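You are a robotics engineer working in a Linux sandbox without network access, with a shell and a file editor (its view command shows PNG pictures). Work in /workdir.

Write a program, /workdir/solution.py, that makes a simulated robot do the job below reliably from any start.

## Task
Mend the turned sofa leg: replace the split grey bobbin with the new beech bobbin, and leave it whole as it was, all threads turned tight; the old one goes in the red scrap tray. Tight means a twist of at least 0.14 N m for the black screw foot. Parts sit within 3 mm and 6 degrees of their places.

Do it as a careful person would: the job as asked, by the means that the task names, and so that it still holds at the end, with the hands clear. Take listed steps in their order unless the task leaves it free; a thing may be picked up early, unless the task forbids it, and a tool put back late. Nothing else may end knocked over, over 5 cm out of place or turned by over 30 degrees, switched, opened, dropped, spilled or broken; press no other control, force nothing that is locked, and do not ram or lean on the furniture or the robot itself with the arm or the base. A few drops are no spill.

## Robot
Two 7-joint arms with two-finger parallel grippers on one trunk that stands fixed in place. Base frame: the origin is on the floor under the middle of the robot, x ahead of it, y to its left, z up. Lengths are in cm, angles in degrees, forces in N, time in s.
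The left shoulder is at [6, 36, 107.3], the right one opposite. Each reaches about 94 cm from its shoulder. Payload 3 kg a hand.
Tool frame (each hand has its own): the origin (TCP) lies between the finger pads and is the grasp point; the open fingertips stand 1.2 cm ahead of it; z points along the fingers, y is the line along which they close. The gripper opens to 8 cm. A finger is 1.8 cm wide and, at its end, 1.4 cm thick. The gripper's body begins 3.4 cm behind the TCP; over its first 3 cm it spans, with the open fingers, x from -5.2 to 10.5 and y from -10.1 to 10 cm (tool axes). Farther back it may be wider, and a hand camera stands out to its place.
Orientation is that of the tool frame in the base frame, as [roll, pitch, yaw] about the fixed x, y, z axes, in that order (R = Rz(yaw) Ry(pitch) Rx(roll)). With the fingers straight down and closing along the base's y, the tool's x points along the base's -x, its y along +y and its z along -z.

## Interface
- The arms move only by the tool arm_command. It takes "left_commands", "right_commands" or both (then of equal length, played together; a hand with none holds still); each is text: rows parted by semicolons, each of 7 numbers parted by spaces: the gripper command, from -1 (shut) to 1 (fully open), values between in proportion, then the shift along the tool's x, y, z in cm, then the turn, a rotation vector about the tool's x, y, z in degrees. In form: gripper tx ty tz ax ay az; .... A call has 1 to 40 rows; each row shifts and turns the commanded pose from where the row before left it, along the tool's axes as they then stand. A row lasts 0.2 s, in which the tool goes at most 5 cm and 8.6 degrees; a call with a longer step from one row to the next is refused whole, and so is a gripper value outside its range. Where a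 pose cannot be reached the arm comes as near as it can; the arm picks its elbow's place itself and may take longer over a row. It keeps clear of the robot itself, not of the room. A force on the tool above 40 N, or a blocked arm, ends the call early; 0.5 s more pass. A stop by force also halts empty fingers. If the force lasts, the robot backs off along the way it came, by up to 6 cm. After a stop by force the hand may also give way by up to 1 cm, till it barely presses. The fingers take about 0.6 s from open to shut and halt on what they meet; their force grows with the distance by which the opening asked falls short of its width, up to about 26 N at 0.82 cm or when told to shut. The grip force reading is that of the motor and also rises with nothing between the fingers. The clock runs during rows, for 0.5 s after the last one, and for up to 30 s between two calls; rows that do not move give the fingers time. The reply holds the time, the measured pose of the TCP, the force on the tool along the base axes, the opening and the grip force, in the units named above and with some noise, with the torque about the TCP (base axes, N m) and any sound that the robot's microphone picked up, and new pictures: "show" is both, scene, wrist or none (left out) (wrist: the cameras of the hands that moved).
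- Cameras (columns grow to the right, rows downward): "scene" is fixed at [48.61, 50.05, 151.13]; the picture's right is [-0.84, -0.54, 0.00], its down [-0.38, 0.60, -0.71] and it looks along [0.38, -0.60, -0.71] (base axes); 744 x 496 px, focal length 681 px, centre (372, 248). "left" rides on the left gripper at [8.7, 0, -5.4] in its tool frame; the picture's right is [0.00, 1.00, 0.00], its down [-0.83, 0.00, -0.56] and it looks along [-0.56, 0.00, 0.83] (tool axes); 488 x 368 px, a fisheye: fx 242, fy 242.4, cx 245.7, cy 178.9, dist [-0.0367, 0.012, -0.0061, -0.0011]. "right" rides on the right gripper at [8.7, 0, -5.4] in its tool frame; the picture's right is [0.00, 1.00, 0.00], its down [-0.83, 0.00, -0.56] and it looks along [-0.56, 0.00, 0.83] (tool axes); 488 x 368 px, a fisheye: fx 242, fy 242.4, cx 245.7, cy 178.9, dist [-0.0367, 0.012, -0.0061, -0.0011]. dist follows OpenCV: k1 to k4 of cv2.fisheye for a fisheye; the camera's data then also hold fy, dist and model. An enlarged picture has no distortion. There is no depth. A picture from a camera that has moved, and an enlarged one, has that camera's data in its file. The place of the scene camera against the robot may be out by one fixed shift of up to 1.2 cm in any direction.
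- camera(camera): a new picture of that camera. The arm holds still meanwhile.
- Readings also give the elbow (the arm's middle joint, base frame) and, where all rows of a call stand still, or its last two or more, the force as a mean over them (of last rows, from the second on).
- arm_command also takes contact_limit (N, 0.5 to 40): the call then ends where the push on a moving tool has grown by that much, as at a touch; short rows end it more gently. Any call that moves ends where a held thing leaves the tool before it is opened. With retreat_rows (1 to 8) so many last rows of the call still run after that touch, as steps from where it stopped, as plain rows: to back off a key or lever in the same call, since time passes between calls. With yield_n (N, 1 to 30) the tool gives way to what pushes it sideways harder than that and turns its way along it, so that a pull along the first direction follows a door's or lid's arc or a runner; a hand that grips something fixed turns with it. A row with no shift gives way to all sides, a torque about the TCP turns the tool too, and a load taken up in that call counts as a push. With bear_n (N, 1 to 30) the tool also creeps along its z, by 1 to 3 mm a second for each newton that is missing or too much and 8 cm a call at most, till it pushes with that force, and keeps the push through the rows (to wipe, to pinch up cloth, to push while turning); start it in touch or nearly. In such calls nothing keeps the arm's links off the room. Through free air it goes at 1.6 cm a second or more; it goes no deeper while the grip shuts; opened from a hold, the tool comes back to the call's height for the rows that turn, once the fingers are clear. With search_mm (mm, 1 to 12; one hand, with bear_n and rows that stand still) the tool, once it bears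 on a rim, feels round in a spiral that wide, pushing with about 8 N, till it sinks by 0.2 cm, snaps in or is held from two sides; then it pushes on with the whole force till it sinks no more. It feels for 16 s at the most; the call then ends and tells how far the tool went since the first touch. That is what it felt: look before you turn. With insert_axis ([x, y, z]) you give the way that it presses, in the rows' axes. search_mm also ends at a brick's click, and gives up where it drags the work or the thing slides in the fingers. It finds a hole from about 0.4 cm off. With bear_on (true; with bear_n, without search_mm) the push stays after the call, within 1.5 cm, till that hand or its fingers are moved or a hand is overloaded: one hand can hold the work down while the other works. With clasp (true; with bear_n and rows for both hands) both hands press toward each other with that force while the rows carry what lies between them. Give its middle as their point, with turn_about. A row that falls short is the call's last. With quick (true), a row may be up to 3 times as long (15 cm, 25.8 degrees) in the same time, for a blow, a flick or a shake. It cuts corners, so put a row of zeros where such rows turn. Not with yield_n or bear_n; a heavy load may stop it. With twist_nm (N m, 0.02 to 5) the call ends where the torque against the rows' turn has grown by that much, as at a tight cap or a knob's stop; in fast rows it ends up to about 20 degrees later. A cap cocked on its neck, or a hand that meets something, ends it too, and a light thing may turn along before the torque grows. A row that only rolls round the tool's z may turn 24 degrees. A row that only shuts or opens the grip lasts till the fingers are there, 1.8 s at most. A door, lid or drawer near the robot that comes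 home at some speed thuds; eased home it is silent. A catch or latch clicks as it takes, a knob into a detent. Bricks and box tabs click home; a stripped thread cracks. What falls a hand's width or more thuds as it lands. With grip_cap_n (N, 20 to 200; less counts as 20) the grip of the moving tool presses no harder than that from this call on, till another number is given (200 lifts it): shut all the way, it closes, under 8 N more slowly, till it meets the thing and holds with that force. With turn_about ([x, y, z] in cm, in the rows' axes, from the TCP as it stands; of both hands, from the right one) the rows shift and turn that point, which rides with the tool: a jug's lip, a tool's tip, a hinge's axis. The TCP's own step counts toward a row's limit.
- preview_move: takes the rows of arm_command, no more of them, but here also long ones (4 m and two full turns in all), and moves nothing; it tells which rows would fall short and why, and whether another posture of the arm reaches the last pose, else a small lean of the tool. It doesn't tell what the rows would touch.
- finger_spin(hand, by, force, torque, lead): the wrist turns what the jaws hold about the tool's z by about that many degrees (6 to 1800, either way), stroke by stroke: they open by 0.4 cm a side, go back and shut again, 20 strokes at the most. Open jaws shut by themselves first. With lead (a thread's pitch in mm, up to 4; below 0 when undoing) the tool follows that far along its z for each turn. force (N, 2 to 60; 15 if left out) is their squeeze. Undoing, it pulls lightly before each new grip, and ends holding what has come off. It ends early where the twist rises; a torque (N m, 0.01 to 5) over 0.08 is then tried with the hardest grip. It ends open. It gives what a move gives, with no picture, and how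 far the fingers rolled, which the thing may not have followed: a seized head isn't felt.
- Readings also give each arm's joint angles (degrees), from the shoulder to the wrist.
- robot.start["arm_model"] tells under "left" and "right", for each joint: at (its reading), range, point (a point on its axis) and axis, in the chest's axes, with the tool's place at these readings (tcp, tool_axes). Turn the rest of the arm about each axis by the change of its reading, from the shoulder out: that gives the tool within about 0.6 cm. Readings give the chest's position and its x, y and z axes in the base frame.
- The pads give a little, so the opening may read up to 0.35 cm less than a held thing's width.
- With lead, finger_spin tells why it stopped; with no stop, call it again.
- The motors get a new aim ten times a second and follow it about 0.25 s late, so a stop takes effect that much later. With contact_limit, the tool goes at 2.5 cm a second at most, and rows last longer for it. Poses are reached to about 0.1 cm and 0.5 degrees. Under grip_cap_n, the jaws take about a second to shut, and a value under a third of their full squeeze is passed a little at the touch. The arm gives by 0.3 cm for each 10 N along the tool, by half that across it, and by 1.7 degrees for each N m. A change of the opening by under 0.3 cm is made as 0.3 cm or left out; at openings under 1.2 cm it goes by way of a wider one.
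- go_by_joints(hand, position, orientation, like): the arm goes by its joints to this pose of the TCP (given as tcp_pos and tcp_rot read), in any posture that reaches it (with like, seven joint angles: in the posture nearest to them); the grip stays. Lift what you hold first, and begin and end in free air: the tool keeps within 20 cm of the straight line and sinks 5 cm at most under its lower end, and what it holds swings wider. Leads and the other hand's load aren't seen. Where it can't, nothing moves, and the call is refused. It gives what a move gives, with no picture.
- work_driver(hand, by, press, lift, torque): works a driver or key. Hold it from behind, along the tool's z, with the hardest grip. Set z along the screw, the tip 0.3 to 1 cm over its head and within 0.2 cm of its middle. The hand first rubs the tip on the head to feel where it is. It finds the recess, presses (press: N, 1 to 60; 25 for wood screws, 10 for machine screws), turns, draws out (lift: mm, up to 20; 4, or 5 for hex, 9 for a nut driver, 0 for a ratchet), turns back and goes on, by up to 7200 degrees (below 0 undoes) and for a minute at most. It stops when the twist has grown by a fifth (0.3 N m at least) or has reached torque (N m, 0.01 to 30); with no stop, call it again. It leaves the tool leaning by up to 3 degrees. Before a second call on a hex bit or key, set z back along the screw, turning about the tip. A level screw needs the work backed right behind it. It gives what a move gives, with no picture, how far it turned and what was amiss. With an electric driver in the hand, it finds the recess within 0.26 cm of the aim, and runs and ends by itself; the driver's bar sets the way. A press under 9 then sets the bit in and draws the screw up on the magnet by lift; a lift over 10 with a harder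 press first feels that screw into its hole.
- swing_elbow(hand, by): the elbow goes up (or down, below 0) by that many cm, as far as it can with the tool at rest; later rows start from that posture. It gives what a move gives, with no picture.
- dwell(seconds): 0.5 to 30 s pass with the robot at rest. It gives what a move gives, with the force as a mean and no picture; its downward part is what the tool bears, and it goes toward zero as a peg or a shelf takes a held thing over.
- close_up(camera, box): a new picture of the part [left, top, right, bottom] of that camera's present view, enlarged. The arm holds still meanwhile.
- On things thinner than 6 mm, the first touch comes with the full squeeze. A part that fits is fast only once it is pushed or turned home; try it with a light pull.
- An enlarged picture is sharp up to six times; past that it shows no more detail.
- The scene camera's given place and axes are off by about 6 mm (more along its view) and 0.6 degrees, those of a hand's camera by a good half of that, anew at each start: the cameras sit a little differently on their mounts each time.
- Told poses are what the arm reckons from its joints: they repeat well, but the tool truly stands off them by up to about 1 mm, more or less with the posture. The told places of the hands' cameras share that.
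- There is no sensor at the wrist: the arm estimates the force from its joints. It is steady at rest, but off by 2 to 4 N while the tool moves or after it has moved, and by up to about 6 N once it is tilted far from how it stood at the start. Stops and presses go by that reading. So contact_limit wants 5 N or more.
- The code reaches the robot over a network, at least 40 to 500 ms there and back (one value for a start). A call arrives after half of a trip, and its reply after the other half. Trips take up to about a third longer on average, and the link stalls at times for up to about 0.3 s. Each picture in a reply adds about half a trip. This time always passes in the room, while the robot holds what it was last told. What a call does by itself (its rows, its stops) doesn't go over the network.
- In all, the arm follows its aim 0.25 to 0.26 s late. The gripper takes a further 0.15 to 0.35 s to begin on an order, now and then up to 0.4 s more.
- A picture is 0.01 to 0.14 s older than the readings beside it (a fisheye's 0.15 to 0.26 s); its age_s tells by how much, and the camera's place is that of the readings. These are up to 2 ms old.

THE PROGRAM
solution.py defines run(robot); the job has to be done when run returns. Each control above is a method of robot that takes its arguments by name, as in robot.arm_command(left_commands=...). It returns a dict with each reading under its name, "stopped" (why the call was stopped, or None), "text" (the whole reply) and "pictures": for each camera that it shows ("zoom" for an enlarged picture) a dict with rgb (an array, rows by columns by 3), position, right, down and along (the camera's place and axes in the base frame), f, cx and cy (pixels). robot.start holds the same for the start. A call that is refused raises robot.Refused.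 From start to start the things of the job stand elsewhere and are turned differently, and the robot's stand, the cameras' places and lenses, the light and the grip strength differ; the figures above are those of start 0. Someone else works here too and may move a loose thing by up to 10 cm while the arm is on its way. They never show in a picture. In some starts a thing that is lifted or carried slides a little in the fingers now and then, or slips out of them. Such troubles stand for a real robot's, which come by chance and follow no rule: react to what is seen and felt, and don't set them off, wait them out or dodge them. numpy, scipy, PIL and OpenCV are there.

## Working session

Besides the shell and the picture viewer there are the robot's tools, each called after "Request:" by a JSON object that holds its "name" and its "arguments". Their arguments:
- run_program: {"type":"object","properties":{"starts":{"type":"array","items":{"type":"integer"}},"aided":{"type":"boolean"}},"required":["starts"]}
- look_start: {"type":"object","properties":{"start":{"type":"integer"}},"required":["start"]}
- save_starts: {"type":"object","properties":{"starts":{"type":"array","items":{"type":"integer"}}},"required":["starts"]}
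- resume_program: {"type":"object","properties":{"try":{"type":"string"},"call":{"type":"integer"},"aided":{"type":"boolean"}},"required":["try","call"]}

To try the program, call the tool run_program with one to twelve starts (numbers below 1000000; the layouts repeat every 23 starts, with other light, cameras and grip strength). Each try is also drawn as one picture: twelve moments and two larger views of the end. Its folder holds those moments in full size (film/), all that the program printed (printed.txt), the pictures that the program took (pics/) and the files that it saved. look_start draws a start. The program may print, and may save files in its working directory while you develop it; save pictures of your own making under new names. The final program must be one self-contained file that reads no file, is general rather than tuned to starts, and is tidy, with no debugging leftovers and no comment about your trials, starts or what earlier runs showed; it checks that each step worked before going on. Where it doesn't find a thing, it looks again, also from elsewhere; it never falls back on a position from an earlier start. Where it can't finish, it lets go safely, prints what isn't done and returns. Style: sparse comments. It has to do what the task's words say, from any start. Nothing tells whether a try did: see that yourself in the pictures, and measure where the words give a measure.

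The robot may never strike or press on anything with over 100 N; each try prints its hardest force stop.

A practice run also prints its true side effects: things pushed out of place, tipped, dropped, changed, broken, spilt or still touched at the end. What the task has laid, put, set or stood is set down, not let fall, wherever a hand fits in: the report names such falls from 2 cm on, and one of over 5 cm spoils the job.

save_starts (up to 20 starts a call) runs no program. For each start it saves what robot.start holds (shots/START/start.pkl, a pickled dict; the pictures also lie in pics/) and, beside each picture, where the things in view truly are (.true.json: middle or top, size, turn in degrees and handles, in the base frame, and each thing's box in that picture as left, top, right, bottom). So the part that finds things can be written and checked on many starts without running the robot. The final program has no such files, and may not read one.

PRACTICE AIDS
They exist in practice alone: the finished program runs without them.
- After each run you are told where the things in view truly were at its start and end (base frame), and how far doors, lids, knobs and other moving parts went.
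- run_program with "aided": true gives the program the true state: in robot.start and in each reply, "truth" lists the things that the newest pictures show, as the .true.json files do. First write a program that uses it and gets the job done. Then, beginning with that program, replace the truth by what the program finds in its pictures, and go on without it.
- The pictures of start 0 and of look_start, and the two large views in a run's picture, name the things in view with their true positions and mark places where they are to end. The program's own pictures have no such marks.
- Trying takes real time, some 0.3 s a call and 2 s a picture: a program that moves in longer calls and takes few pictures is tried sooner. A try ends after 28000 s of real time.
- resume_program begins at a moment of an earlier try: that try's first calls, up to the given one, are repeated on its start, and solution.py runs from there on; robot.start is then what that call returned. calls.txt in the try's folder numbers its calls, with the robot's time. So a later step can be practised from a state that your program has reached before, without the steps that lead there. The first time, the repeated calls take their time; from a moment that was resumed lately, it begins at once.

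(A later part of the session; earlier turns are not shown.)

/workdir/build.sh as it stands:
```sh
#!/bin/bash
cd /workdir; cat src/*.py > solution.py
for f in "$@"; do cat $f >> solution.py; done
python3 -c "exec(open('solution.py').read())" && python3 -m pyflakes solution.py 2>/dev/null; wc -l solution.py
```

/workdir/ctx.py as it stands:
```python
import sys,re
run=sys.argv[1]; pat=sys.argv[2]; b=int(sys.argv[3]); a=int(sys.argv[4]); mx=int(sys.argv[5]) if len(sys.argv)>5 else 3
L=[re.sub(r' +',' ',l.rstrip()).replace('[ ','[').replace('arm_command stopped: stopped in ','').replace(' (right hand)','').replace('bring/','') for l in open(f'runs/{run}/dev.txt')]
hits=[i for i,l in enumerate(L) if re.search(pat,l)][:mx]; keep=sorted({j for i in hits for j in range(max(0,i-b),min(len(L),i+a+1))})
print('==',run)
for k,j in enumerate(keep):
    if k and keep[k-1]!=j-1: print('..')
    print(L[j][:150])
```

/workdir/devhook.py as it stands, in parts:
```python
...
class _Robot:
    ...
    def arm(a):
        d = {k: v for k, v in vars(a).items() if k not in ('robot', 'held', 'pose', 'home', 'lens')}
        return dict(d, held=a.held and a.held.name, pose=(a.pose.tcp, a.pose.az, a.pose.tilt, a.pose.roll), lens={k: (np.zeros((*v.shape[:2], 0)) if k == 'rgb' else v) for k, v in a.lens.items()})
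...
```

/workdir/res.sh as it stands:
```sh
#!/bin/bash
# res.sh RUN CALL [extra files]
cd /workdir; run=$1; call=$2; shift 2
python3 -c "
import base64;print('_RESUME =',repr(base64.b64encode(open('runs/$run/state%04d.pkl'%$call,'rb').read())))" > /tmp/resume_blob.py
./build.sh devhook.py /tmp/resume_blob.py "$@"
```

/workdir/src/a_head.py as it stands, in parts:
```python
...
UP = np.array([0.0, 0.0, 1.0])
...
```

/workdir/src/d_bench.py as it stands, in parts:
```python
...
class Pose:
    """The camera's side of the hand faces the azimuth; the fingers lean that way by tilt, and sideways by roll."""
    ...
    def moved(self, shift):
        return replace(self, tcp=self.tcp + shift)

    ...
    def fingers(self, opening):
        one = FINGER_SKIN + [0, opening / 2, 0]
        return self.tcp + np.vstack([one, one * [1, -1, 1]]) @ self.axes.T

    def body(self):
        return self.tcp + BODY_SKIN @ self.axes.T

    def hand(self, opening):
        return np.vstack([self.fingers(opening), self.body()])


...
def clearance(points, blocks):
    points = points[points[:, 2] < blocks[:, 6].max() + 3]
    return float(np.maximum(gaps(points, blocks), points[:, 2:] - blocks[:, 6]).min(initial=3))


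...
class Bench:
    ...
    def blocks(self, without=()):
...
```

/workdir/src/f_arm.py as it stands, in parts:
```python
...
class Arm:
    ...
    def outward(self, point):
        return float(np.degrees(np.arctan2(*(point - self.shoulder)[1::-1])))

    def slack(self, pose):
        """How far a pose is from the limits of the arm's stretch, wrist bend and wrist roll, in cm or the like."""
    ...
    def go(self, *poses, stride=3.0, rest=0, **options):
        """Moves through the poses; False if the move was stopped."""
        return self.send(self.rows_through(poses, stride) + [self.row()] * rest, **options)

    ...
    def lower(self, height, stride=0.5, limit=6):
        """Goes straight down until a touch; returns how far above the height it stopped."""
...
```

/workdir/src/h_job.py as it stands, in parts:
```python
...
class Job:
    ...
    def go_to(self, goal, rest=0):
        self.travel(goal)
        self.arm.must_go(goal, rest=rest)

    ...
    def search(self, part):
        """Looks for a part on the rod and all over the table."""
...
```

Request:
{"name": "resume_program", "arguments": {"try": "021_start16", "call": 156, "aided": true}}

```text
start 16: the program ran to its end; ended at 1539 s after 449 calls; force stops 0; side effects: none; picture: runs/023_start16/film.png
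truly, at the start (base frame, cm): new beech bobbin middle [83.8, 3.9, 74.2], turned -29.0 degrees; dark leg collar middle [76.5, 1.5, 77.8], turned -90.0 degrees; grey leg baluster middle [76.5, 1.5, 79.6], turned -90.0 degrees; white leg bead middle [76.5, 1.5, 81.5], turned -90.0 degrees; brass leg ferrule middle [76.5, 1.5, 82.6], turned -90.0 degrees; black screw foot middle [76.5, 1.5, 84.1], turned -90.0 degrees; split grey bobbin middle [76.5, 1.5, 76.0], turned -90.0 degrees; scrap tray top [81.5, -13.6, 73.4], turned -92.0 degrees; green velvet swatch middle [64.0, 28.8, 74.4], turned -90.0 degrees; teal corduroy swatch middle [62.0, 36.4, 74.4], turned -90.0 degrees; brass post cap middle [60.0, 42.8, 73.6], turned -90.0 degrees; ribbed card rest middle [72.0, 32.6, 73.6], turned -90.0 degrees; brass post cap middle [60.0, 47.6, 73.6], turned -90.0 degrees; red canvas swatch middle [78.0, 28.8, 74.4], turned -90.0 degrees; blue twill swatch middle [78.2, 36.4, 74.4], turned -90.0 degrees; pink linen swatch middle [63.3, 54.0, 74.4], turned -90.0 degrees
truly, at the end (base frame, cm): new beech bobbin middle [76.5, 1.5, 76.0], turned -48.0 degrees; dark leg collar middle [60.5, -2.4, 73.5], turned -98.0 degrees; grey leg baluster middle [73.1, 17.4, 74.3], turned 131.0 degrees; white leg bead middle [68.0, 9.7, 73.6], turned -88.0 degrees; brass leg ferrule middle [68.1, -5.4, 73.5], turned -92.0 degrees; black screw foot middle [68.0, 2.0, 73.9], turned 34.0 degrees; split grey bobbin middle [81.6, -13.5, 74.6], turned -160.0 degrees; scrap tray top [81.5, -13.6, 73.4], turned -92.0 degrees; red scrap tray middle [81.5, -13.6, 74.4], turned -92.0 degrees; green velvet swatch middle [64.0, 28.8, 74.4], turned -90.0 degrees; red canvas swatch middle [78.0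, 28.8, 74.4], turned -90.0 degrees; sofa leg leaflet middle [99.2, 1.5, 86.3], turned -90.0 degrees; ribbed card rest middle [72.0, 32.6, 73.6], turned -90.0 degrees; teal corduroy swatch middle [62.0, 36.4, 74.4], turned -90.0 degrees; blue twill swatch middle [78.2, 36.4, 74.4], turned -90.0 degrees; brass post cap middle [60.0, 42.8, 73.6], turned -90.0 degrees
```

```bash
cd /workdir && cat > lg.py <<'EOF'
import sys,re
run=sys.argv[1]; pat=sys.argv[2]
for l in open(f'runs/{run}/dev.txt'):
    if re.search(pat,l):
        l=re.sub(r' +',' ',l.rstrip()).replace('[ ','[').replace('np.float64','').replace('arm_command stopped: ','').replace('(right hand)','R').replace('(left hand)','L')
        l=re.sub(r'(\.\d\d)\d+',r'\1',l); print(l[:int(sys.argv[3]) if len(sys.argv)>3 else 140])
EOF
python3 lg.py 023_start16 "SC |DROPPED|TROUBLE|any_grip|closely|set_down|stopped" 130 | head -120
```

```text
 352.4 DROPPED baluster [72.49 14. 73. ]
 367.7 sight_closely baluster [75.12 12.18 73.48] ax[-0.03 -0. -1. ] share 0.81 mis 0.29 err [0.02 -0.02 -0.82] tilt 0 3.6s
 373.3 sight_closely baluster [75.12 12.16 74.25] ax[-0.02 -0.02 1. ] share 0.71 mis 0.27 err [0.02 -0.04 -0.05] tilt 0 5.6s
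 399.7 SC RECOVERED baluster (array([75.1, 12.2, 78.5]), 0)
 399.7 set_down baluster [75.39 14.01 74.7 ] az-6 t40 r0 right call 33
 403.9 call 35 R: the force on the tool changed by as much as [75.38, 14.01, 74.66]
 423.1 DROPPED foot [63.49 -11.5 73. ]
 446.0 sight_closely foot [65.16 -13.13 73.85] ax[-0.08 0.03 1. ] share 1.00 mis 0.23 err [0.06 -0.03 -0.05] tilt 0 2.0s
 450.5 sight_closely foot [65.09 -13.12 73.75] ax[0.05 -0. 1. ] share 0.99 mis 0.15 err [-0.01 -0.02 -0.15] tilt 0 4.0s
 465.8 SC RECOVERED foot (array([65.1, -13.2, 78.1]), 0)
 465.8 set_down foot [67.99 2. 74.4 ] az32 t0 r0 right call 72
 499.9 DROPPED baluster [61.99 17. 73. ]
 516.9 sight_closely baluster [61.4 10.02 74.44] ax[-0.01 0. -1. ] share 0.76 mis 0.33 err [-0. 0.02 0.14] tilt 180 3.5s
 522.5 sight_closely baluster [61.4 10.01 74.37] ax[-0.01 -0. -1. ] share 0.74 mis 0.11 err [-0. 0.01 0.07] tilt 180 4.7s
 522.5 any_grip ('right', 'bite 0.61', 'room 1.20', 'lean', ((-24.0), (106.00)))
 560.4 set_down baluster [70.51 -13.57 75.02] az-131 t-24 r0 right call 108
 586.0 sight_closely baluster None true [72.6 -11.2 74.3] tilt 180 2.8s
 598.3 sight_closely baluster [72.55 -11.13 74.45] ax[-0.01 0.01 -1. ] share 0.88 mis 0.36 err [-0.05 0.07 0.15] tilt 180 3.2s
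 604.6 sight_closely baluster [72.56 -11.12 74.35] ax[-0.02 0.02 -1. ] share 0.83 mis 0.14 err [-0.04 0.08 0.05] tilt 180 6.3s
 604.6 any_grip ('right', 'bite 0.60', 'room 1.20', 'lean', ((-24.0), (106.00)))
 643.3 set_down baluster [70.51 -13.57 74.97] az-131 t-24 r0 right call 131
 652.7 call 133 R: the force on the tool changed by as much as [70.57, -13.6, 74.95]
 662.1 sight_closely baluster [72.44 -11.51 75.1 ] ax[-0.75 -0.57 0.34] share 0.61 mis 0.36 err [-0.36 -0.21 0.8 ] tilt 180 3.6s
 668.3 sight_closely baluster [72.79 -11.25 74.41] ax[0.01 0.01 -1. ] share 0.67 mis 0.09 err [-0.01 0.05 0.11] tilt 180 8.1s
 668.3 any_grip ('left', 'bite 0.61', 'room 1.20', 'lean', ((-24.0), (106.00)))
 717.8 set_down baluster [71.56 16.83 75.76] az-16 t-24 r0 left call 148
 729.2 sight_closely baluster None true [68.6 17.4 74.3] tilt 180 2.6s
 742.9 sight_closely baluster [68.61 17.36 74.44] ax[-0.01 -0. -1. ] share 0.76 mis 0.28 err [0.01 -0.04 0.14] tilt 180 3.2s
 748.5 sight_closely baluster [68.59 17.37 74.34] ax[-0.02 0. -1. ] share 0.74 mis 0.06 err [-0.01 -0.03 0.04] tilt 180 5.3s
 748.5 any_grip ('left', 'bite 0.62', 'room 1.20', 'lean', ((50.0), (106.00)))
 777.6 set_down baluster [70.23 16.63 74.96] az26 t50 r0 left call 169
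 788.5 sight_closely baluster [72.68 17.95 73.88] ax[-0.11 -0.04 -0.99] share 0.67 mis 0.29 err [-0.12 -0.05 -0.42] tilt 180 3.4s
 794.5 sight_closely baluster [72.75 17.98 74.37] ax[-0.01 -0. -1. ] share 0.75 mis 0.13 err [-0.05 -0.02 0.07] tilt 180 6.7s
 794.5 any_grip ('left', 'bite 0.76', 'room 1.20', 'lean', ((50.0), (106.00)))
 830.5 set_down baluster [70.45 16.92 75.48] az8 t50 r0 left call 185
 841.2 sight_closely baluster None true [73.2 17.2 74.3] tilt 180 2.9s
 869.0 sight_closely baluster [73.16 17.16 75.3 ] ax[-0.04 0.01 1. ] share 0.72 mis 0.31 err [-0.04 -0.04 1. ] tilt 180 3.1s
 874.1 sight_closely baluster [73.18 17.15 74.42] ax[-0.01 0.01 -1. ] share 0.72 mis 0.08 err [-0.02 -0.05 0.12] tilt 180 6.6s
 874.1 SC FAILED baluster
 905.1 DROPPED foot [63.49 -10. 73. ]
 929.4 sight_closely foot [65.15 -11.06 73.86] ax[-0.01 0.09 1. ] share 1.00 mis 0.25 err [-0.05 -0.06 -0.04] tilt 0 2.8s
 936.8 sight_closely foot [65.17 -11.01 73.77] ax[-0.03 -0.02 1. ] share 0.98 mis 0.08 err [-0.03 -0.01 -0.13] tilt 0 6.6s
 955.1 SC RECOVERED foot (array([65.1, -11.1, 78.2]), 1)
 955.1 set_down foot [67.99 2. 74.4 ] az32 t0 r0 right call 238
 963.1 any_grip ('left', 'bite 0.74', 'room 1.20', 'lean', ((50.0), (106.00)))
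1000.4 set_down baluster [70.44 16.73 75.38] az26 t50 r0 left call 252
1011.3 sight_closely baluster None true [73.5 17.9 74.3] tilt 180 2.7s
1023.2 sight_closely baluster [73.49 17.82 74.47] ax[-0. 0. -1.] share 0.75 mis 0.29 err [-0.01 -0.08 0.17] tilt 180 3.8s
1029.0 sight_closely baluster [73.5 17.82 74.36] ax[-0.01 0.01 -1. ] share 0.76 mis 0.12 err [-0. -0.08 0.06] tilt 180 6.6s
1029.0 any_grip ('left', 'bite 0.61', 'room 1.20', 'lean', ((50.0), (106.00)))
1062.4 set_down baluster [70.66 16.95 75.46] az8 t50 r0 left call 275
1072.4 sight_closely baluster None true [73.4 17.3 74.3] tilt 180 2.7s
1085.2 sight_closely baluster [73.36 17.23 74.44] ax[-0.01 0. -1. ] share 0.75 mis 0.29 err [-0.04 -0.07 0.14] tilt 180 2.8s
1090.1 sight_closely baluster [73.35 17.23 74.33] ax[-0.02 0.01 -1. ] share 0.74 mis 0.05 err [-0.05 -0.07 0.03] tilt 180 5.2s
1090.1 any_grip ('left', 'bite 0.69', 'room 1.20', 'lean', ((50.0), (106.00)))
1117.8 set_down baluster [70.54 16.93 75.51] az8 t50 r0 left call 296
1129.4 sight_closely baluster None true [73.2 17. 74.3] tilt 180 3.0s
1141.8 sight_closely baluster [73.22 17.01 74.47] ax[-0.01 0.01 -1. ] share 0.74 mis 0.31 err [0.02 0.01 0.17] tilt 180 2.9s
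1146.9 sight_closely baluster [73.21 17. 74.35] ax[-0.01 0.02 -1. ] share 0.70 mis 0.10 err [0.01 -0. 0.05] tilt 180 7.2s
1146.9 any_grip ('left', 'bite 0.65', 'room 1.20', 'lean', ((50.0), (106.00)))
1181.7 set_down baluster [70.64 16.83 75.41] az26 t50 r0 left call 317
1194.1 sight_closely baluster None true [73.3 18.2 74.3] tilt 180 2.9s
1207.7 sight_closely baluster [73.32 18.19 74.45] ax[-0. 0.01 -1. ] share 0.74 mis 0.24 err [0.02 -0.01 0.15] tilt 180 3.5s
1213.3 sight_closely baluster [73.34 18.17 74.27] ax[0.02 -0.03 -1. ] share 0.79 mis 0.14 err [0.04 -0.03 -0.03] tilt 180 5.2s
1213.3 any_grip ('left', 'bite 0.67', 'room 1.20', 'lean', ((50.0), (106.00)))
1245.4 set_down baluster [70.33 16.91 75.57] az8 t50 r0 left call 338
1255.5 sight_closely baluster None true [73.1 17.4 74.3] tilt 180 3.5s
1255.5 SC FAILED baluster
1282.5 DROPPED foot [60.49 -10. 73. ]
1293.1 sight_closely foot [70.02 -10.19 73.82] ax[0. -0.01 -1. ] share 1.00 mis 0.32 err [-0.08 0.01 -0.08] tilt 180 2.2s
1300.0 sight_closely foot [70.06 -10.16 73.89] ax[0.05 0.03 -1. ] share 0.97 mis 0.33 err [-0.04 0.04 -0.01] tilt 180 4.9s
1300.0 any_grip ('right', 'bite 0.72', 'room 1.20', 'lean', ((50.0), (106.00)))
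1328.8 set_down foot [68.35 -12.92 74.92] az-4 t50 r0 right call 373
1347.0 sight_closely foot [68.98 -13.33 74.51] ax[1. -0.08 -0.01] share 1.00 mis 0.32 err [-0.02 0.07 -0.09] tilt 90 3.1s
1352.2 sight_closely foot [68.98 -13.34 74.56] ax[1. -0.08 -0.01] share 0.98 mis 0.35 err [-0.02 0.06 -0.04] tilt 90 4.8s
1352.2 any_grip ('right', 'bite 0.63', 'room 1.20', 'lean', ((50.0), (25.40)))
1385.2 sight_closely foot [68.99 -13.38 74.5 ] ax[1. -0.08 0. ] share 1.00 mis 0.30 err [-0.01 0.02 -0.1 ] tilt 90 2.5s
1389.8 sight_closely foot [68.98 -13.37 74.57] ax[1. -0.08 -0.01] share 0.96 mis 0.27 err [-0.02 0.03 -0.03] tilt 90 4.4s
1389.8 any_grip ('right', 'bite 0.63', 'room 1.20', 'lean', ((50.0), (25.47)))
1426.1 sight_closely foot [68.98 -13.37 74.47] ax[-1. 0.08 0. ] share 1.00 mis 0.27 err [-0.02 0.03 -0.13] tilt 90 2.4s
1430.6 sight_closely foot [68.97 -13.38 74.56] ax[1. -0.08 -0.02] share 0.99 mis 0.27 err [-0.03 0.02 -0.04] tilt 90 4.5s
1430.6 any_grip ('right', 'bite 0.62', 'room 1.20', 'lean', ((50.0), (25.84)))
1463.1 sight_closely foot [68.98 -13.36 74.48] ax[-1. 0.08 0. ] share 1.00 mis 0.30 err [-0.02 0.04 -0.12] tilt 90 2.0s
1467.3 sight_closely foot [68.96 -13.36 74.56] ax[1. -0.09 -0.01] share 0.97 mis 0.28 err [-0.04 0.04 -0.04] tilt 90 4.5s
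1467.3 any_grip ('right', 'bite 0.62', 'room 1.20', 'lean', ((50.0), (25.64)))
1495.5 set_down foot [67.12 2.16 74.66] az-10 t50 r0 right call 425
1511.5 sight_closely foot [66.85 2.28 73.86] ax[0.01 0.02 1. ] share 1.00 mis 0.41 err [-0.05 -0.02 -0.04] tilt 0 2.2s
1515.8 sight_closely foot [66.86 2.29 73.88] ax[-0.03 0. 1. ] share 0.97 mis 0.07 err [-0.04 -0.01 -0.02] tilt 0 5.3s
1532.9 SC RECOVERED foot (array([66.9, 2.2, 78.1]), 0)
1532.9 set_down foot [67.99 2. 74.4 ] az32 t0 r0 right call 444
```

```bash
cd /workdir && python3 ctx.py 023_start16 "25.40" 0 7 1; python3 - <<'EOF'
import numpy as np
P=np.array(((1.55, 0), (1.95, 0.4), (2.1, 0.9), (1.99, 1.5), (1.68, 2.1), (1.25, 2.6)))
z=np.linspace(0,2.6,500); r=np.interp(z,P[:,1],P[:,0]); A=r**2-.45**2; print('com',(A*z).sum()/A.sum())
EOF
cat > sc3.py <<'EOF'
def run(robot):
    job = Job(_Robot(robot)); arm = job.arm; b = job.bench
    arm.opening = 4.0
    for tilt, sw, z in ((-36, 0, 77.2), (-44, 0, 78.5), (66, 62, 77.6), (78, 62, 78.6)):
        spot = np.array([58.0, -13.0, z]) if tilt < 0 else np.array([66.0, -12.0, z])
        pose = Pose(spot, arm.outward(spot) - sw * (1 if tilt < 0 else -1) * 1.0, tilt) if tilt < 0 else Pose(spot, arm.outward(spot) - 0, tilt)
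        if tilt > 0:
            pose = max((Pose(spot, arm.outward(spot) + s, tilt) for s in (-60, -50, -40)), key=arm.slack)
        print(tilt, 'slack', arm.slack(pose), 'clear', clearance(pose.hand(4), b.blocks()))
        if arm.slack(pose) < 0: continue
        job.go_to(pose, rest=1)
        arm.lower(74.6, stride=0.2, limit=6)
        p = replace(arm.pose, tcp=arm.tcp)
        print('  stop', arm.tcp, 'tilt', p.tilt, 'model body low', p.body()[:, 2].min(), 'fingers', p.fingers(4)[:, 2].min(), arm.joints)
        arm.go(pose.moved(3 * UP))
EOF
./res.sh 021_start16 156 sc3.py
```

```text
== 023_start16
1352.2 any_grip ('right', 'bite 0.63', 'room 1.20', 'lean', (np.float64(50.0), np.float64(25.408797391191776)))
1374.6 view 88 pick_up/look call 386
1374.6 sight_near foot None true [69. -13.4 74.6] tilt 90 0.4s
1374.6 STATE 541 foot lost leg
1374.6 search foot right call 386
1378.2 view 89 search/is_on_rod call 388
1378.2 sight_near foot None true [69. -13.4 74.6] tilt 90 0.0s
1380.7 view 90 search/look_down/look call 390
com 1.2002845258213761
1484 solution.py
```

Request:
{"name": "resume_program", "arguments": {"try": "021_start16", "call": 156, "aided": true}}

```text
start 16: the program ran to its end; ended at 361 s after 22 calls; force stops 0; side effects: none; picture: runs/024_start16/film.png
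truly, at the start (base frame, cm): new beech bobbin middle [83.8, 3.9, 74.2], turned -29.0 degrees; dark leg collar middle [76.5, 1.5, 77.8], turned -90.0 degrees; grey leg baluster middle [76.5, 1.5, 79.6], turned -90.0 degrees; white leg bead middle [76.5, 1.5, 81.5], turned -90.0 degrees; brass leg ferrule middle [76.5, 1.5, 82.6], turned -90.0 degrees; black screw foot middle [76.5, 1.5, 84.1], turned -90.0 degrees; split grey bobbin middle [76.5, 1.5, 76.0], turned -90.0 degrees; scrap tray top [81.5, -13.6, 73.4], turned -92.0 degrees; green velvet swatch middle [64.0, 28.8, 74.4], turned -90.0 degrees; teal corduroy swatch middle [62.0, 36.4, 74.4], turned -90.0 degrees; brass post cap middle [60.0, 42.8, 73.6], turned -90.0 degrees; ribbed card rest middle [72.0, 32.6, 73.6], turned -90.0 degrees; brass post cap middle [60.0, 47.6, 73.6], turned -90.0 degrees; red canvas swatch middle [78.0, 28.8, 74.4], turned -90.0 degrees; blue twill swatch middle [78.2, 36.4, 74.4], turned -90.0 degrees; pink linen swatch middle [63.3, 54.0, 74.4], turned -90.0 degrees
truly, at the end (base frame, cm): new beech bobbin middle [76.5, 1.5, 76.0], turned -48.0 degrees; dark leg collar middle [60.5, -2.4, 73.5], turned -98.0 degrees; grey leg baluster middle [75.6, 14.0, 74.3], turned -124.0 degrees; white leg bead middle [68.0, 9.7, 73.6], turned -88.0 degrees; brass leg ferrule middle [68.0, -5.5, 73.5], turned -92.0 degrees; black screw foot middle [66.5, 2.0, 73.9], turned 66.0 degrees; split grey bobbin middle [81.6, -13.5, 74.6], turned -160.0 degrees; scrap tray top [81.5, -13.6, 73.4], turned -92.0 degrees; red scrap tray middle [81.5, -13.6, 74.4], turned -92.0 degrees; sofa leg leaflet middle [99.2, 1.5, 86.3], turned -90.0 degrees; teal corduroy swatch middle [62.0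, 36.4, 74.4], turned -90.0 degrees; brass post cap middle [60.0, 42.8, 73.6], turned -90.0 degrees; brass post cap middle [60.0, 47.6, 73.6], turned -90.0 degrees; green velvet swatch middle [64.0, 28.8, 74.4], turned -90.0 degrees; pink linen swatch middle [63.3, 54.0, 74.4], turned -90.0 degrees; red canvas swatch middle [78.0, 28.8, 74.4], turned -90.0 degrees
-36 slack 4.833333333333333 clear 0.48555457051129736
  stop [ 58.13 -13.    74.66] tilt -35.999936597245245 model body low 71.9437352235791 fingers 73.1553029989598 [   5.    56.6   23.8   84.3  -19.1   80.2 -168.9]
-44 slack 4.833333333333332 clear 0.3155603296387932
  stop [ 58.1  -12.91  76.07] tilt -43.799246836708086 model body low 71.71442746536985 fingers 74.56792919281902 [   7.1   61.1   23.7   74.3  -17.8   93.1 -169.3]
66 slack 12.503197381063183 clear 1.4730149680973739
  stop [ 66.02 -11.88  75.86] tilt 65.59980762291178 model body low 72.98199461235123 fingers 74.54216985051762 [ 70.3  60.7 -41.8 105.  -63.5  33.8 -35.8]
78 slack 13.883599871594425 clear 1.0573767805060612
  stop [ 66.02 -11.97  77.16] tilt 78.30000000000005 model body low 72.98058421387111 fingers 76.03535471601259 [ 75.1  65.5 -43.9 103.5 -66.4  43.5 -29.5]
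```

```bash
cd /workdir; ls; wc -l src/*; cat build.sh res.sh ed.py
```

```text
build.sh
ctx.py
dev.py
dev.txt
devhook.py
ed.py
ex1.py
ex10.py
ex11.py
ex12.py
ex13.py
ex2.py
ex3.py
ex4.py
ex5.py
ex6.py
ex7.py
ex8.py
ex9.py
joints.txt
kin0.py
lay.py
lg.py
lib0.py
lib1.py
m.py
mont.py
my
pics
res.sh
runs
sc1.py
sc2.py
sc3.py
shots
solution.py
src
src_v1
start0
summ.py
t1.py
t10.py
t11.py
t12.py
t13.py
t14.py
t15.py
t16.py
t17.py
t18.py
t19.py
t2.py
t3.py
t4.py
t5.py
t6.py
t7.py
t8.py
t9.py
v1.py
v2.py
v3.py
v4.py
v5.py
v6.py
v7.py
v8.py
vis0.py
   48 src/a_head.py
  126 src/b_vision.py
   89 src/c_parts.py
  144 src/d_bench.py
  183 src/e_find.py
  171 src/f_arm.py
  147 src/g_plan.py
  458 src/h_job.py
 1366 total
#!/bin/bash
cd /workdir; cat src/*.py > solution.py
for f in "$@"; do cat $f >> solution.py; done
python3 -c "exec(open('solution.py').read())" && python3 -m pyflakes solution.py 2>/dev/null; wc -l solution.py
#!/bin/bash
# res.sh RUN CALL [extra files]
cd /workdir; run=$1; call=$2; shift 2
python3 -c "
import base64;print('_RESUME =',repr(base64.b64encode(open('runs/$run/state%04d.pkl'%$call,'rb').read())))" > /tmp/resume_blob.py
./build.sh devhook.py /tmp/resume_blob.py "$@"
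def sub(path, old, new):
    path='/workdir/src/'+path
    s=open(path).read(); assert s.count(old)==1,(path,old,s.count(old)); open(path,'w').write(s.replace(old,new))
```

```bash
cd /workdir; cat src/a_*.py src/b_*.py src/c_*.py
```

```text
"""Mends the turned sofa leg: takes it apart, swaps the split bobbin for the new one and rebuilds it."""
from contextlib import suppress
from dataclasses import dataclass, field, replace
from functools import cached_property, partial
from itertools import chain, product, repeat

import cv2
import numpy as np
from scipy.optimize import differential_evolution
from scipy.spatial.transform import Rotation

UP = np.array([0.0, 0.0, 1.0])
TABLE = 73.0
TRAY_FLOOR, TRAY_RIM, TRAY_HALF = 73.4, 75.8, 5.0
PLATE_TOP, PLATE_HALF, PLINTH_HALF = 73.5, (3.3, 5.8), (2.9, 3.8)
STACK_BASE, ROD_TOP, ROD_RADIUS = 74.8, 84.1, 0.4


class Trouble(Exception):
    """A step did not work and may be tried again."""


def turn(axis, degrees):
    return Rotation.from_rotvec(np.asarray(axis, float) * degrees, degrees=True).as_matrix()


def heading(degrees):
    return np.array([np.cos(np.radians(degrees)), np.sin(np.radians(degrees)), 0.0])


def unit(v):
    return v / (np.linalg.norm(v, axis=-1, keepdims=True) + 1e-12)


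def angle_between(a, b):
    return np.degrees(np.arccos(np.clip(unit(a) @ unit(b), -1, 1)))


def at_height(point, z):
    return np.array([point[0], point[1], z])


def apart(a, b):
    return float(np.hypot(a[0] - b[0], a[1] - b[1]))


def grid(xs, ys, zs=(0.0,)):
    return np.stack(np.meshgrid(xs, ys, zs, indexing="ij"), -1).reshape(-1, 3)


# ---------------------------------------------------------------- pictures

CAMERA_AXES = np.array([[0.0, 1.0, 0.0], [-0.8272, 0.0, -0.5619], [-0.5619, 0.0, 0.8272]])
NOMINAL_MOUNT = (np.array([8.7, 0.0, -5.4]), CAMERA_AXES)


class View:
    """An enlarged picture of a hand camera, placed by the tool's pose and the camera's place on it."""

    def __init__(self, picture, tcp, mount):
        self.tcp, self.tool = tcp, np.array([picture["right"], picture["down"], picture["along"]]).T @ CAMERA_AXES
        self.eye, self.axes = tcp + self.tool @ mount[0], mount[1] @ self.tool.T
        self.f, self.centre = picture["f"], np.array([picture["cx"], picture["cy"]]) - 0.5
        self.rgb = np.asarray(picture["rgb"], np.float32)
        self.size = np.array(self.rgb.shape[1::-1])
        tone = cv2.GaussianBlur(np.log(self.rgb + 30), (0, 0), 0.9)
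        self.slopes = [cv2.Sobel(tone, cv2.CV_32F, *d, ksize=3) / 8 for d in ((1, 0), (0, 1))]
        self.open = np.ones(self.rgb.shape[:2], np.float32)

    def project(self, points):
        local = (points - self.eye) @ self.axes.T
        return self.centre + self.f * local[..., :2] / np.maximum(local[..., 2:], 0.1)

    def rays(self, pixels):
        flat = (pixels - self.centre) / self.f
        return np.concatenate([flat, np.ones_like(flat[..., :1])], -1) @ self.axes

    def pixels_per_cm(self, point):
        return self.f / max((point - self.eye) @ self.axes[2], 0.1)

    @staticmethod
    def sample(image, pixels):
        flat = np.asarray(pixels, np.float32).reshape(-1, 2)
        rows = np.pad(flat, ((0, -len(flat) % 1024), (0, 0))).reshape(-1, 1024, 2)
        values = cv2.remap(image, rows, None, cv2.INTER_LINEAR).reshape(-1, *image.shape[2:])
        return values[:len(flat)].reshape(*pixels.shape[:-1], *image.shape[2:])

    def sees(self, pixels):
        return self.sample(self.open, pixels) > 0.99

    def contrast(self, pixels, normals):
        """The colour step across each normal, less what runs along the edge."""
        dx, dy = (self.sample(s, pixels) for s in self.slopes)
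        nx, ny = normals[..., :1], normals[..., 1:]
        across = np.linalg.norm(dx * nx + dy * ny, axis=-1)
        return np.maximum(across - np.linalg.norm(dy * nx - dx * ny, axis=-1), 0)

    def edge_normals(self, points, tangents):
        pixels = self.project(points)
        along = unit(self.project(points + 0.01 * tangents) - pixels)
        return pixels, np.stack([along[..., 1], -along[..., 0]], -1)

    def hide(self, boxes, origin, axes):
        """Marks what lies behind the boxes (n x 3 x 2, in the given frame) as unseen."""
        pixels = (grid(np.arange(0, self.size[0], 4), np.arange(0, self.size[1], 4))[:, :2] + 1.5)
        ways = (self.rays(pixels) @ axes)[:, None, :, None]
        reach = (boxes - ((self.eye - origin) @ axes)[:, None]) / np.where(abs(ways) < 1e-9, 1e-9, ways)
        enter, leave = reach.min(-1).max(-1), reach.max(-1).min(-1)
        hit = ((enter < leave) & (enter > 0)).any(1).reshape(-1, len(np.arange(0, self.size[1], 4))).T
        self.open *= 1 - cv2.resize(hit.astype(np.float32), tuple(self.size), interpolation=cv2.INTER_NEAREST)


def edge_scores(view, points, tangents, shifts):
    """For each shift of the model edges: how well the picture bears them out, and the share in sight."""
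    normals = view.edge_normals(points, tangents)[1]
    pixels = view.project(points + shifts[:, None])
    seen = view.sees(pixels)
    strength = view.contrast(pixels, normals)
    return (seen * strength / (strength + 0.02)).sum(1) / (seen.sum(1) + 0.15 * len(points)), seen.mean(1)


def edge_pulls(view, edges, place, axes, limit):
    """For each point of a model's edges: pixels per shift and turn, pixels to the nearest edge, trust, in sight."""
    points, tangents = edges(view, place, axes)
    pixels, normals = view.edge_normals(points, tangents)
    steps = np.arange(-limit - 1, limit + 1.01, 0.5)
    profile = view.contrast(pixels[:, None] + steps[:, None] * normals[:, None], normals[:, None])
    peaks = (profile[:, 1:-1] >= profile[:, :-2]) & (profile[:, 1:-1] > profile[:, 2:])
    best = 1 + np.argmax(peaks * np.sqrt(profile[:, 1:-1]) * np.exp(-(steps[1:-1] / limit) ** 2), 1)
    rows = np.arange(len(best))
    before, peak, after = (profile[rows, best + k] for k in (-1, 0, 1))
    miss = steps[best] + np.clip(0.25 * (after - before) / (2 * peak - before - after + 1e-9), -0.5, 0.5)
    seen = view.sees(pixels)
    trust = seen * peaks[rows, best - 1] * np.clip(peak / 0.02 - 0.2, 0, 1)
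    pull = np.stack([((view.project(points + 0.01 * e) - pixels) * normals).sum(1) for e in np.eye(3)], 1) / 0.01
    return np.c_[pull, np.cross(points - place, pull)], miss, trust, seen


def fit_edges(views, edges, place, axes, spread, ranges=(5, 3, 2, 2)):
    """Pulls a model onto the pictures' edges; spread bounds its shift (cm) and turn (degrees) per base axis.

    Returns the place, the axes and the share of the visible model edges that were found.
    """
    scale = np.r_[spread[:3], np.radians(spread[3:])]
    total, share = np.zeros(6), 0.0
    for limit in ranges:
        design, miss, trust, seen = map(np.concatenate, zip(*(edge_pulls(v, edges, place, axes, limit) for v in views)))
        design, step = design * scale, np.zeros(6)
        for _ in range(6):
            weight = trust / (1 + ((miss - design @ step) / (0.4 * limit)) ** 2) ** 2
            step = np.linalg.solve(design.T @ (design * weight[:, None]) + np.eye(6),
                                   design.T @ (weight * miss) - total)
        total += step
        share = float(((abs(miss - design @ step) < 1.3) * (trust > 0.4)).sum() / max(seen.sum(), 0.4 * len(seen)))
        place = place + step[:3] * scale[:3]
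        axes = Rotation.from_rotvec(step[3:] * scale[3:]).as_matrix() @ axes
    return place, axes, share


def segments(ends, count):
    ends = np.asarray(ends, float)
    part = (np.arange(count) + 0.5)[:, None, None] / count
    points = ends[:, 0] + part * (ends[:, 1] - ends[:, 0])
    return points.reshape(-1, 3), np.tile(unit(ends[:, 1] - ends[:, 0]), (count, 1))


def circle(radius, height, count):
    angle = np.linspace(0, 2 * np.pi, count, endpoint=False)
    points = np.c_[radius * np.cos(angle), radius * np.sin(angle), np.full(count, height)]
    return points, np.c_[-np.sin(angle), np.cos(angle), np.zeros(count)]


def rigid(points, tangents):
    return lambda view, place, axes: (place + points @ axes.T, tangents @ axes.T)


# ---------------------------------------------------------------- the things of the job

@dataclass(eq=False)
class Part:
    """A turned part: its outline as (radius, height) pairs, and its colour as a multiple of the table's."""
    name: str
    outline: tuple
    colour: tuple
    bored: bool = True
    reversible: bool = True
    gloss: float = 1.0
    centre: np.ndarray = None
    axis: np.ndarray = field(default_factory=UP.copy)
    where: str = "leg"

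    def __post_init__(self):
        profile = np.array(self.outline, float)
        self.radius, self.height = profile.max(0)
        self.profile = profile - [0, self.height / 2]
        self.skin = np.vstack([circle(r, z, 40)[0] for r, z in self.profile])

    def stands(self):
        return self.axis[2] > 0.97

    def rest_height(self, axis):
        """Height of the middle over what the part lies on."""
        return float(np.max(self.profile @ [np.hypot(*axis[:2]), -axis[2]]))

    def silhouette(self, view, place, axes, count=80):
        skin = place + self.skin @ axes.T
        pixels = view.project(skin)
        loop = cv2.convexHull(pixels.astype(np.float32), returnPoints=False)[:, 0]
        loop = np.r_[loop, loop[0]]
        run = np.r_[0, np.cumsum(np.linalg.norm(np.diff(pixels[loop], axis=0), axis=1))]
        stops = np.linspace(0, run[-1], count, endpoint=False)
        points = np.stack([np.interp(stops, run, skin[loop, k]) for k in range(3)], 1)
        return points, unit(np.roll(points, -1, 0) - np.roll(points, 1, 0))

    def bore(self, view, place, axes, count=32):
        """The two rims of the bore's mouth on the face that is turned to the camera."""
        facing = unit(view.eye - place) @ axes[:, 2]
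        if abs(facing) < 0.6 or not self.bored:
            return np.zeros((0, 3)), np.zeros((0, 3))
        rims = [circle(r, np.sign(facing) * (self.height / 2 - sunk), count) for r, sunk in ((0.45, 0.1), (0.55, 0))]
        return rigid(*map(np.vstack, zip(*rims)))(view, place, axes)

    def edges(self, view, place, axes):
        return tuple(map(np.vstack, zip(self.silhouette(view, place, axes), self.bore(view, place, axes))))


def leg_parts():
    """The new bobbin, and the leg's parts from the bottom up."""
    def mirrored(half, height):
        return tuple(half) + tuple((r, height - z) for r, z in reversed(half) if z < height / 2)

    bobbin = mirrored([(1.75, 0), (2.15, 0.36), (2.41, 0.77), (2.5, 1.25)], 2.5)
    baluster = ((1.55, 0), (1.95, 0.4), (2.1, 0.9), (1.99, 1.5), (1.68, 2.1), (1.25, 2.6))
    foot = ((1.37, 0), (1.57, 0.2), (1.57, 1.5), (1.17, 1.8))
    return Part("new bobbin", bobbin, (1.19, 1.11, 1.01), where="table"), [
        Part("split bobbin", bobbin, (0.61, 0.66, 0.77)),
        Part("collar", mirrored([(2.0, 0), (2.2, 0.2)], 1.0), (0.62, 0.51, 0.51)),
        Part("baluster", baluster, (0.94, 1.0, 1.13), reversible=False),
        Part("bead", mirrored([(1.2, 0), (1.5, 0.17), (1.65, 0.37), (1.7, 0.6)], 1.2), (1.3, 1.45, 1.77)),
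        Part("ferrule", mirrored([(1.2, 0), (1.3, 0.1)], 1.0), (0.75, 0.63, 0.22), gloss=3.5),
        Part("foot", foot, (0.35, 0.38, 0.47), bored=False, reversible=False)]


def axes_along(axis):
    side = unit(np.cross(axis, [0.36, 0.48, 0.8]))
    return np.c_[side, np.cross(axis, side), axis]


def pad_edges(opening):
    ends = np.array([[(0.87, 0.1, 0.95), (0.87, 0.8, 0.95)], [(0.87, 0.93, 0.78), (0.87, 0.94, -0.47)],
                     [(0.7, 0.81, -0.56), (-0.75, 0.81, -0.56)], [(-0.87, 0.15, -0.56), (-0.87, 0.7, -0.56)]])
    ends[..., 1] += opening / 2
    return segments(np.vstack([ends, ends * [1, -1, 1]]), 10)


def camera_mount(view, opening):
    """Where the camera truly sits on the hand, from where it sees the finger pads."""
    edges = rigid(*pad_edges(opening))
    flat = np.arange(-0.9, 0.91, 0.05)
    shifts = grid(flat, flat, np.arange(-1.2, 1.21, 0.15)) @ view.axes
    best = shifts[np.argmax(edge_scores(view, *edges(view, view.tcp, view.tool), shifts)[0])]
    place, axes, share = fit_edges([view], edges, view.tcp + best, view.tool, [1, 1, 1, 0, 0, 0.5])
    return ((view.eye - place) @ axes, view.axes @ axes), share
```

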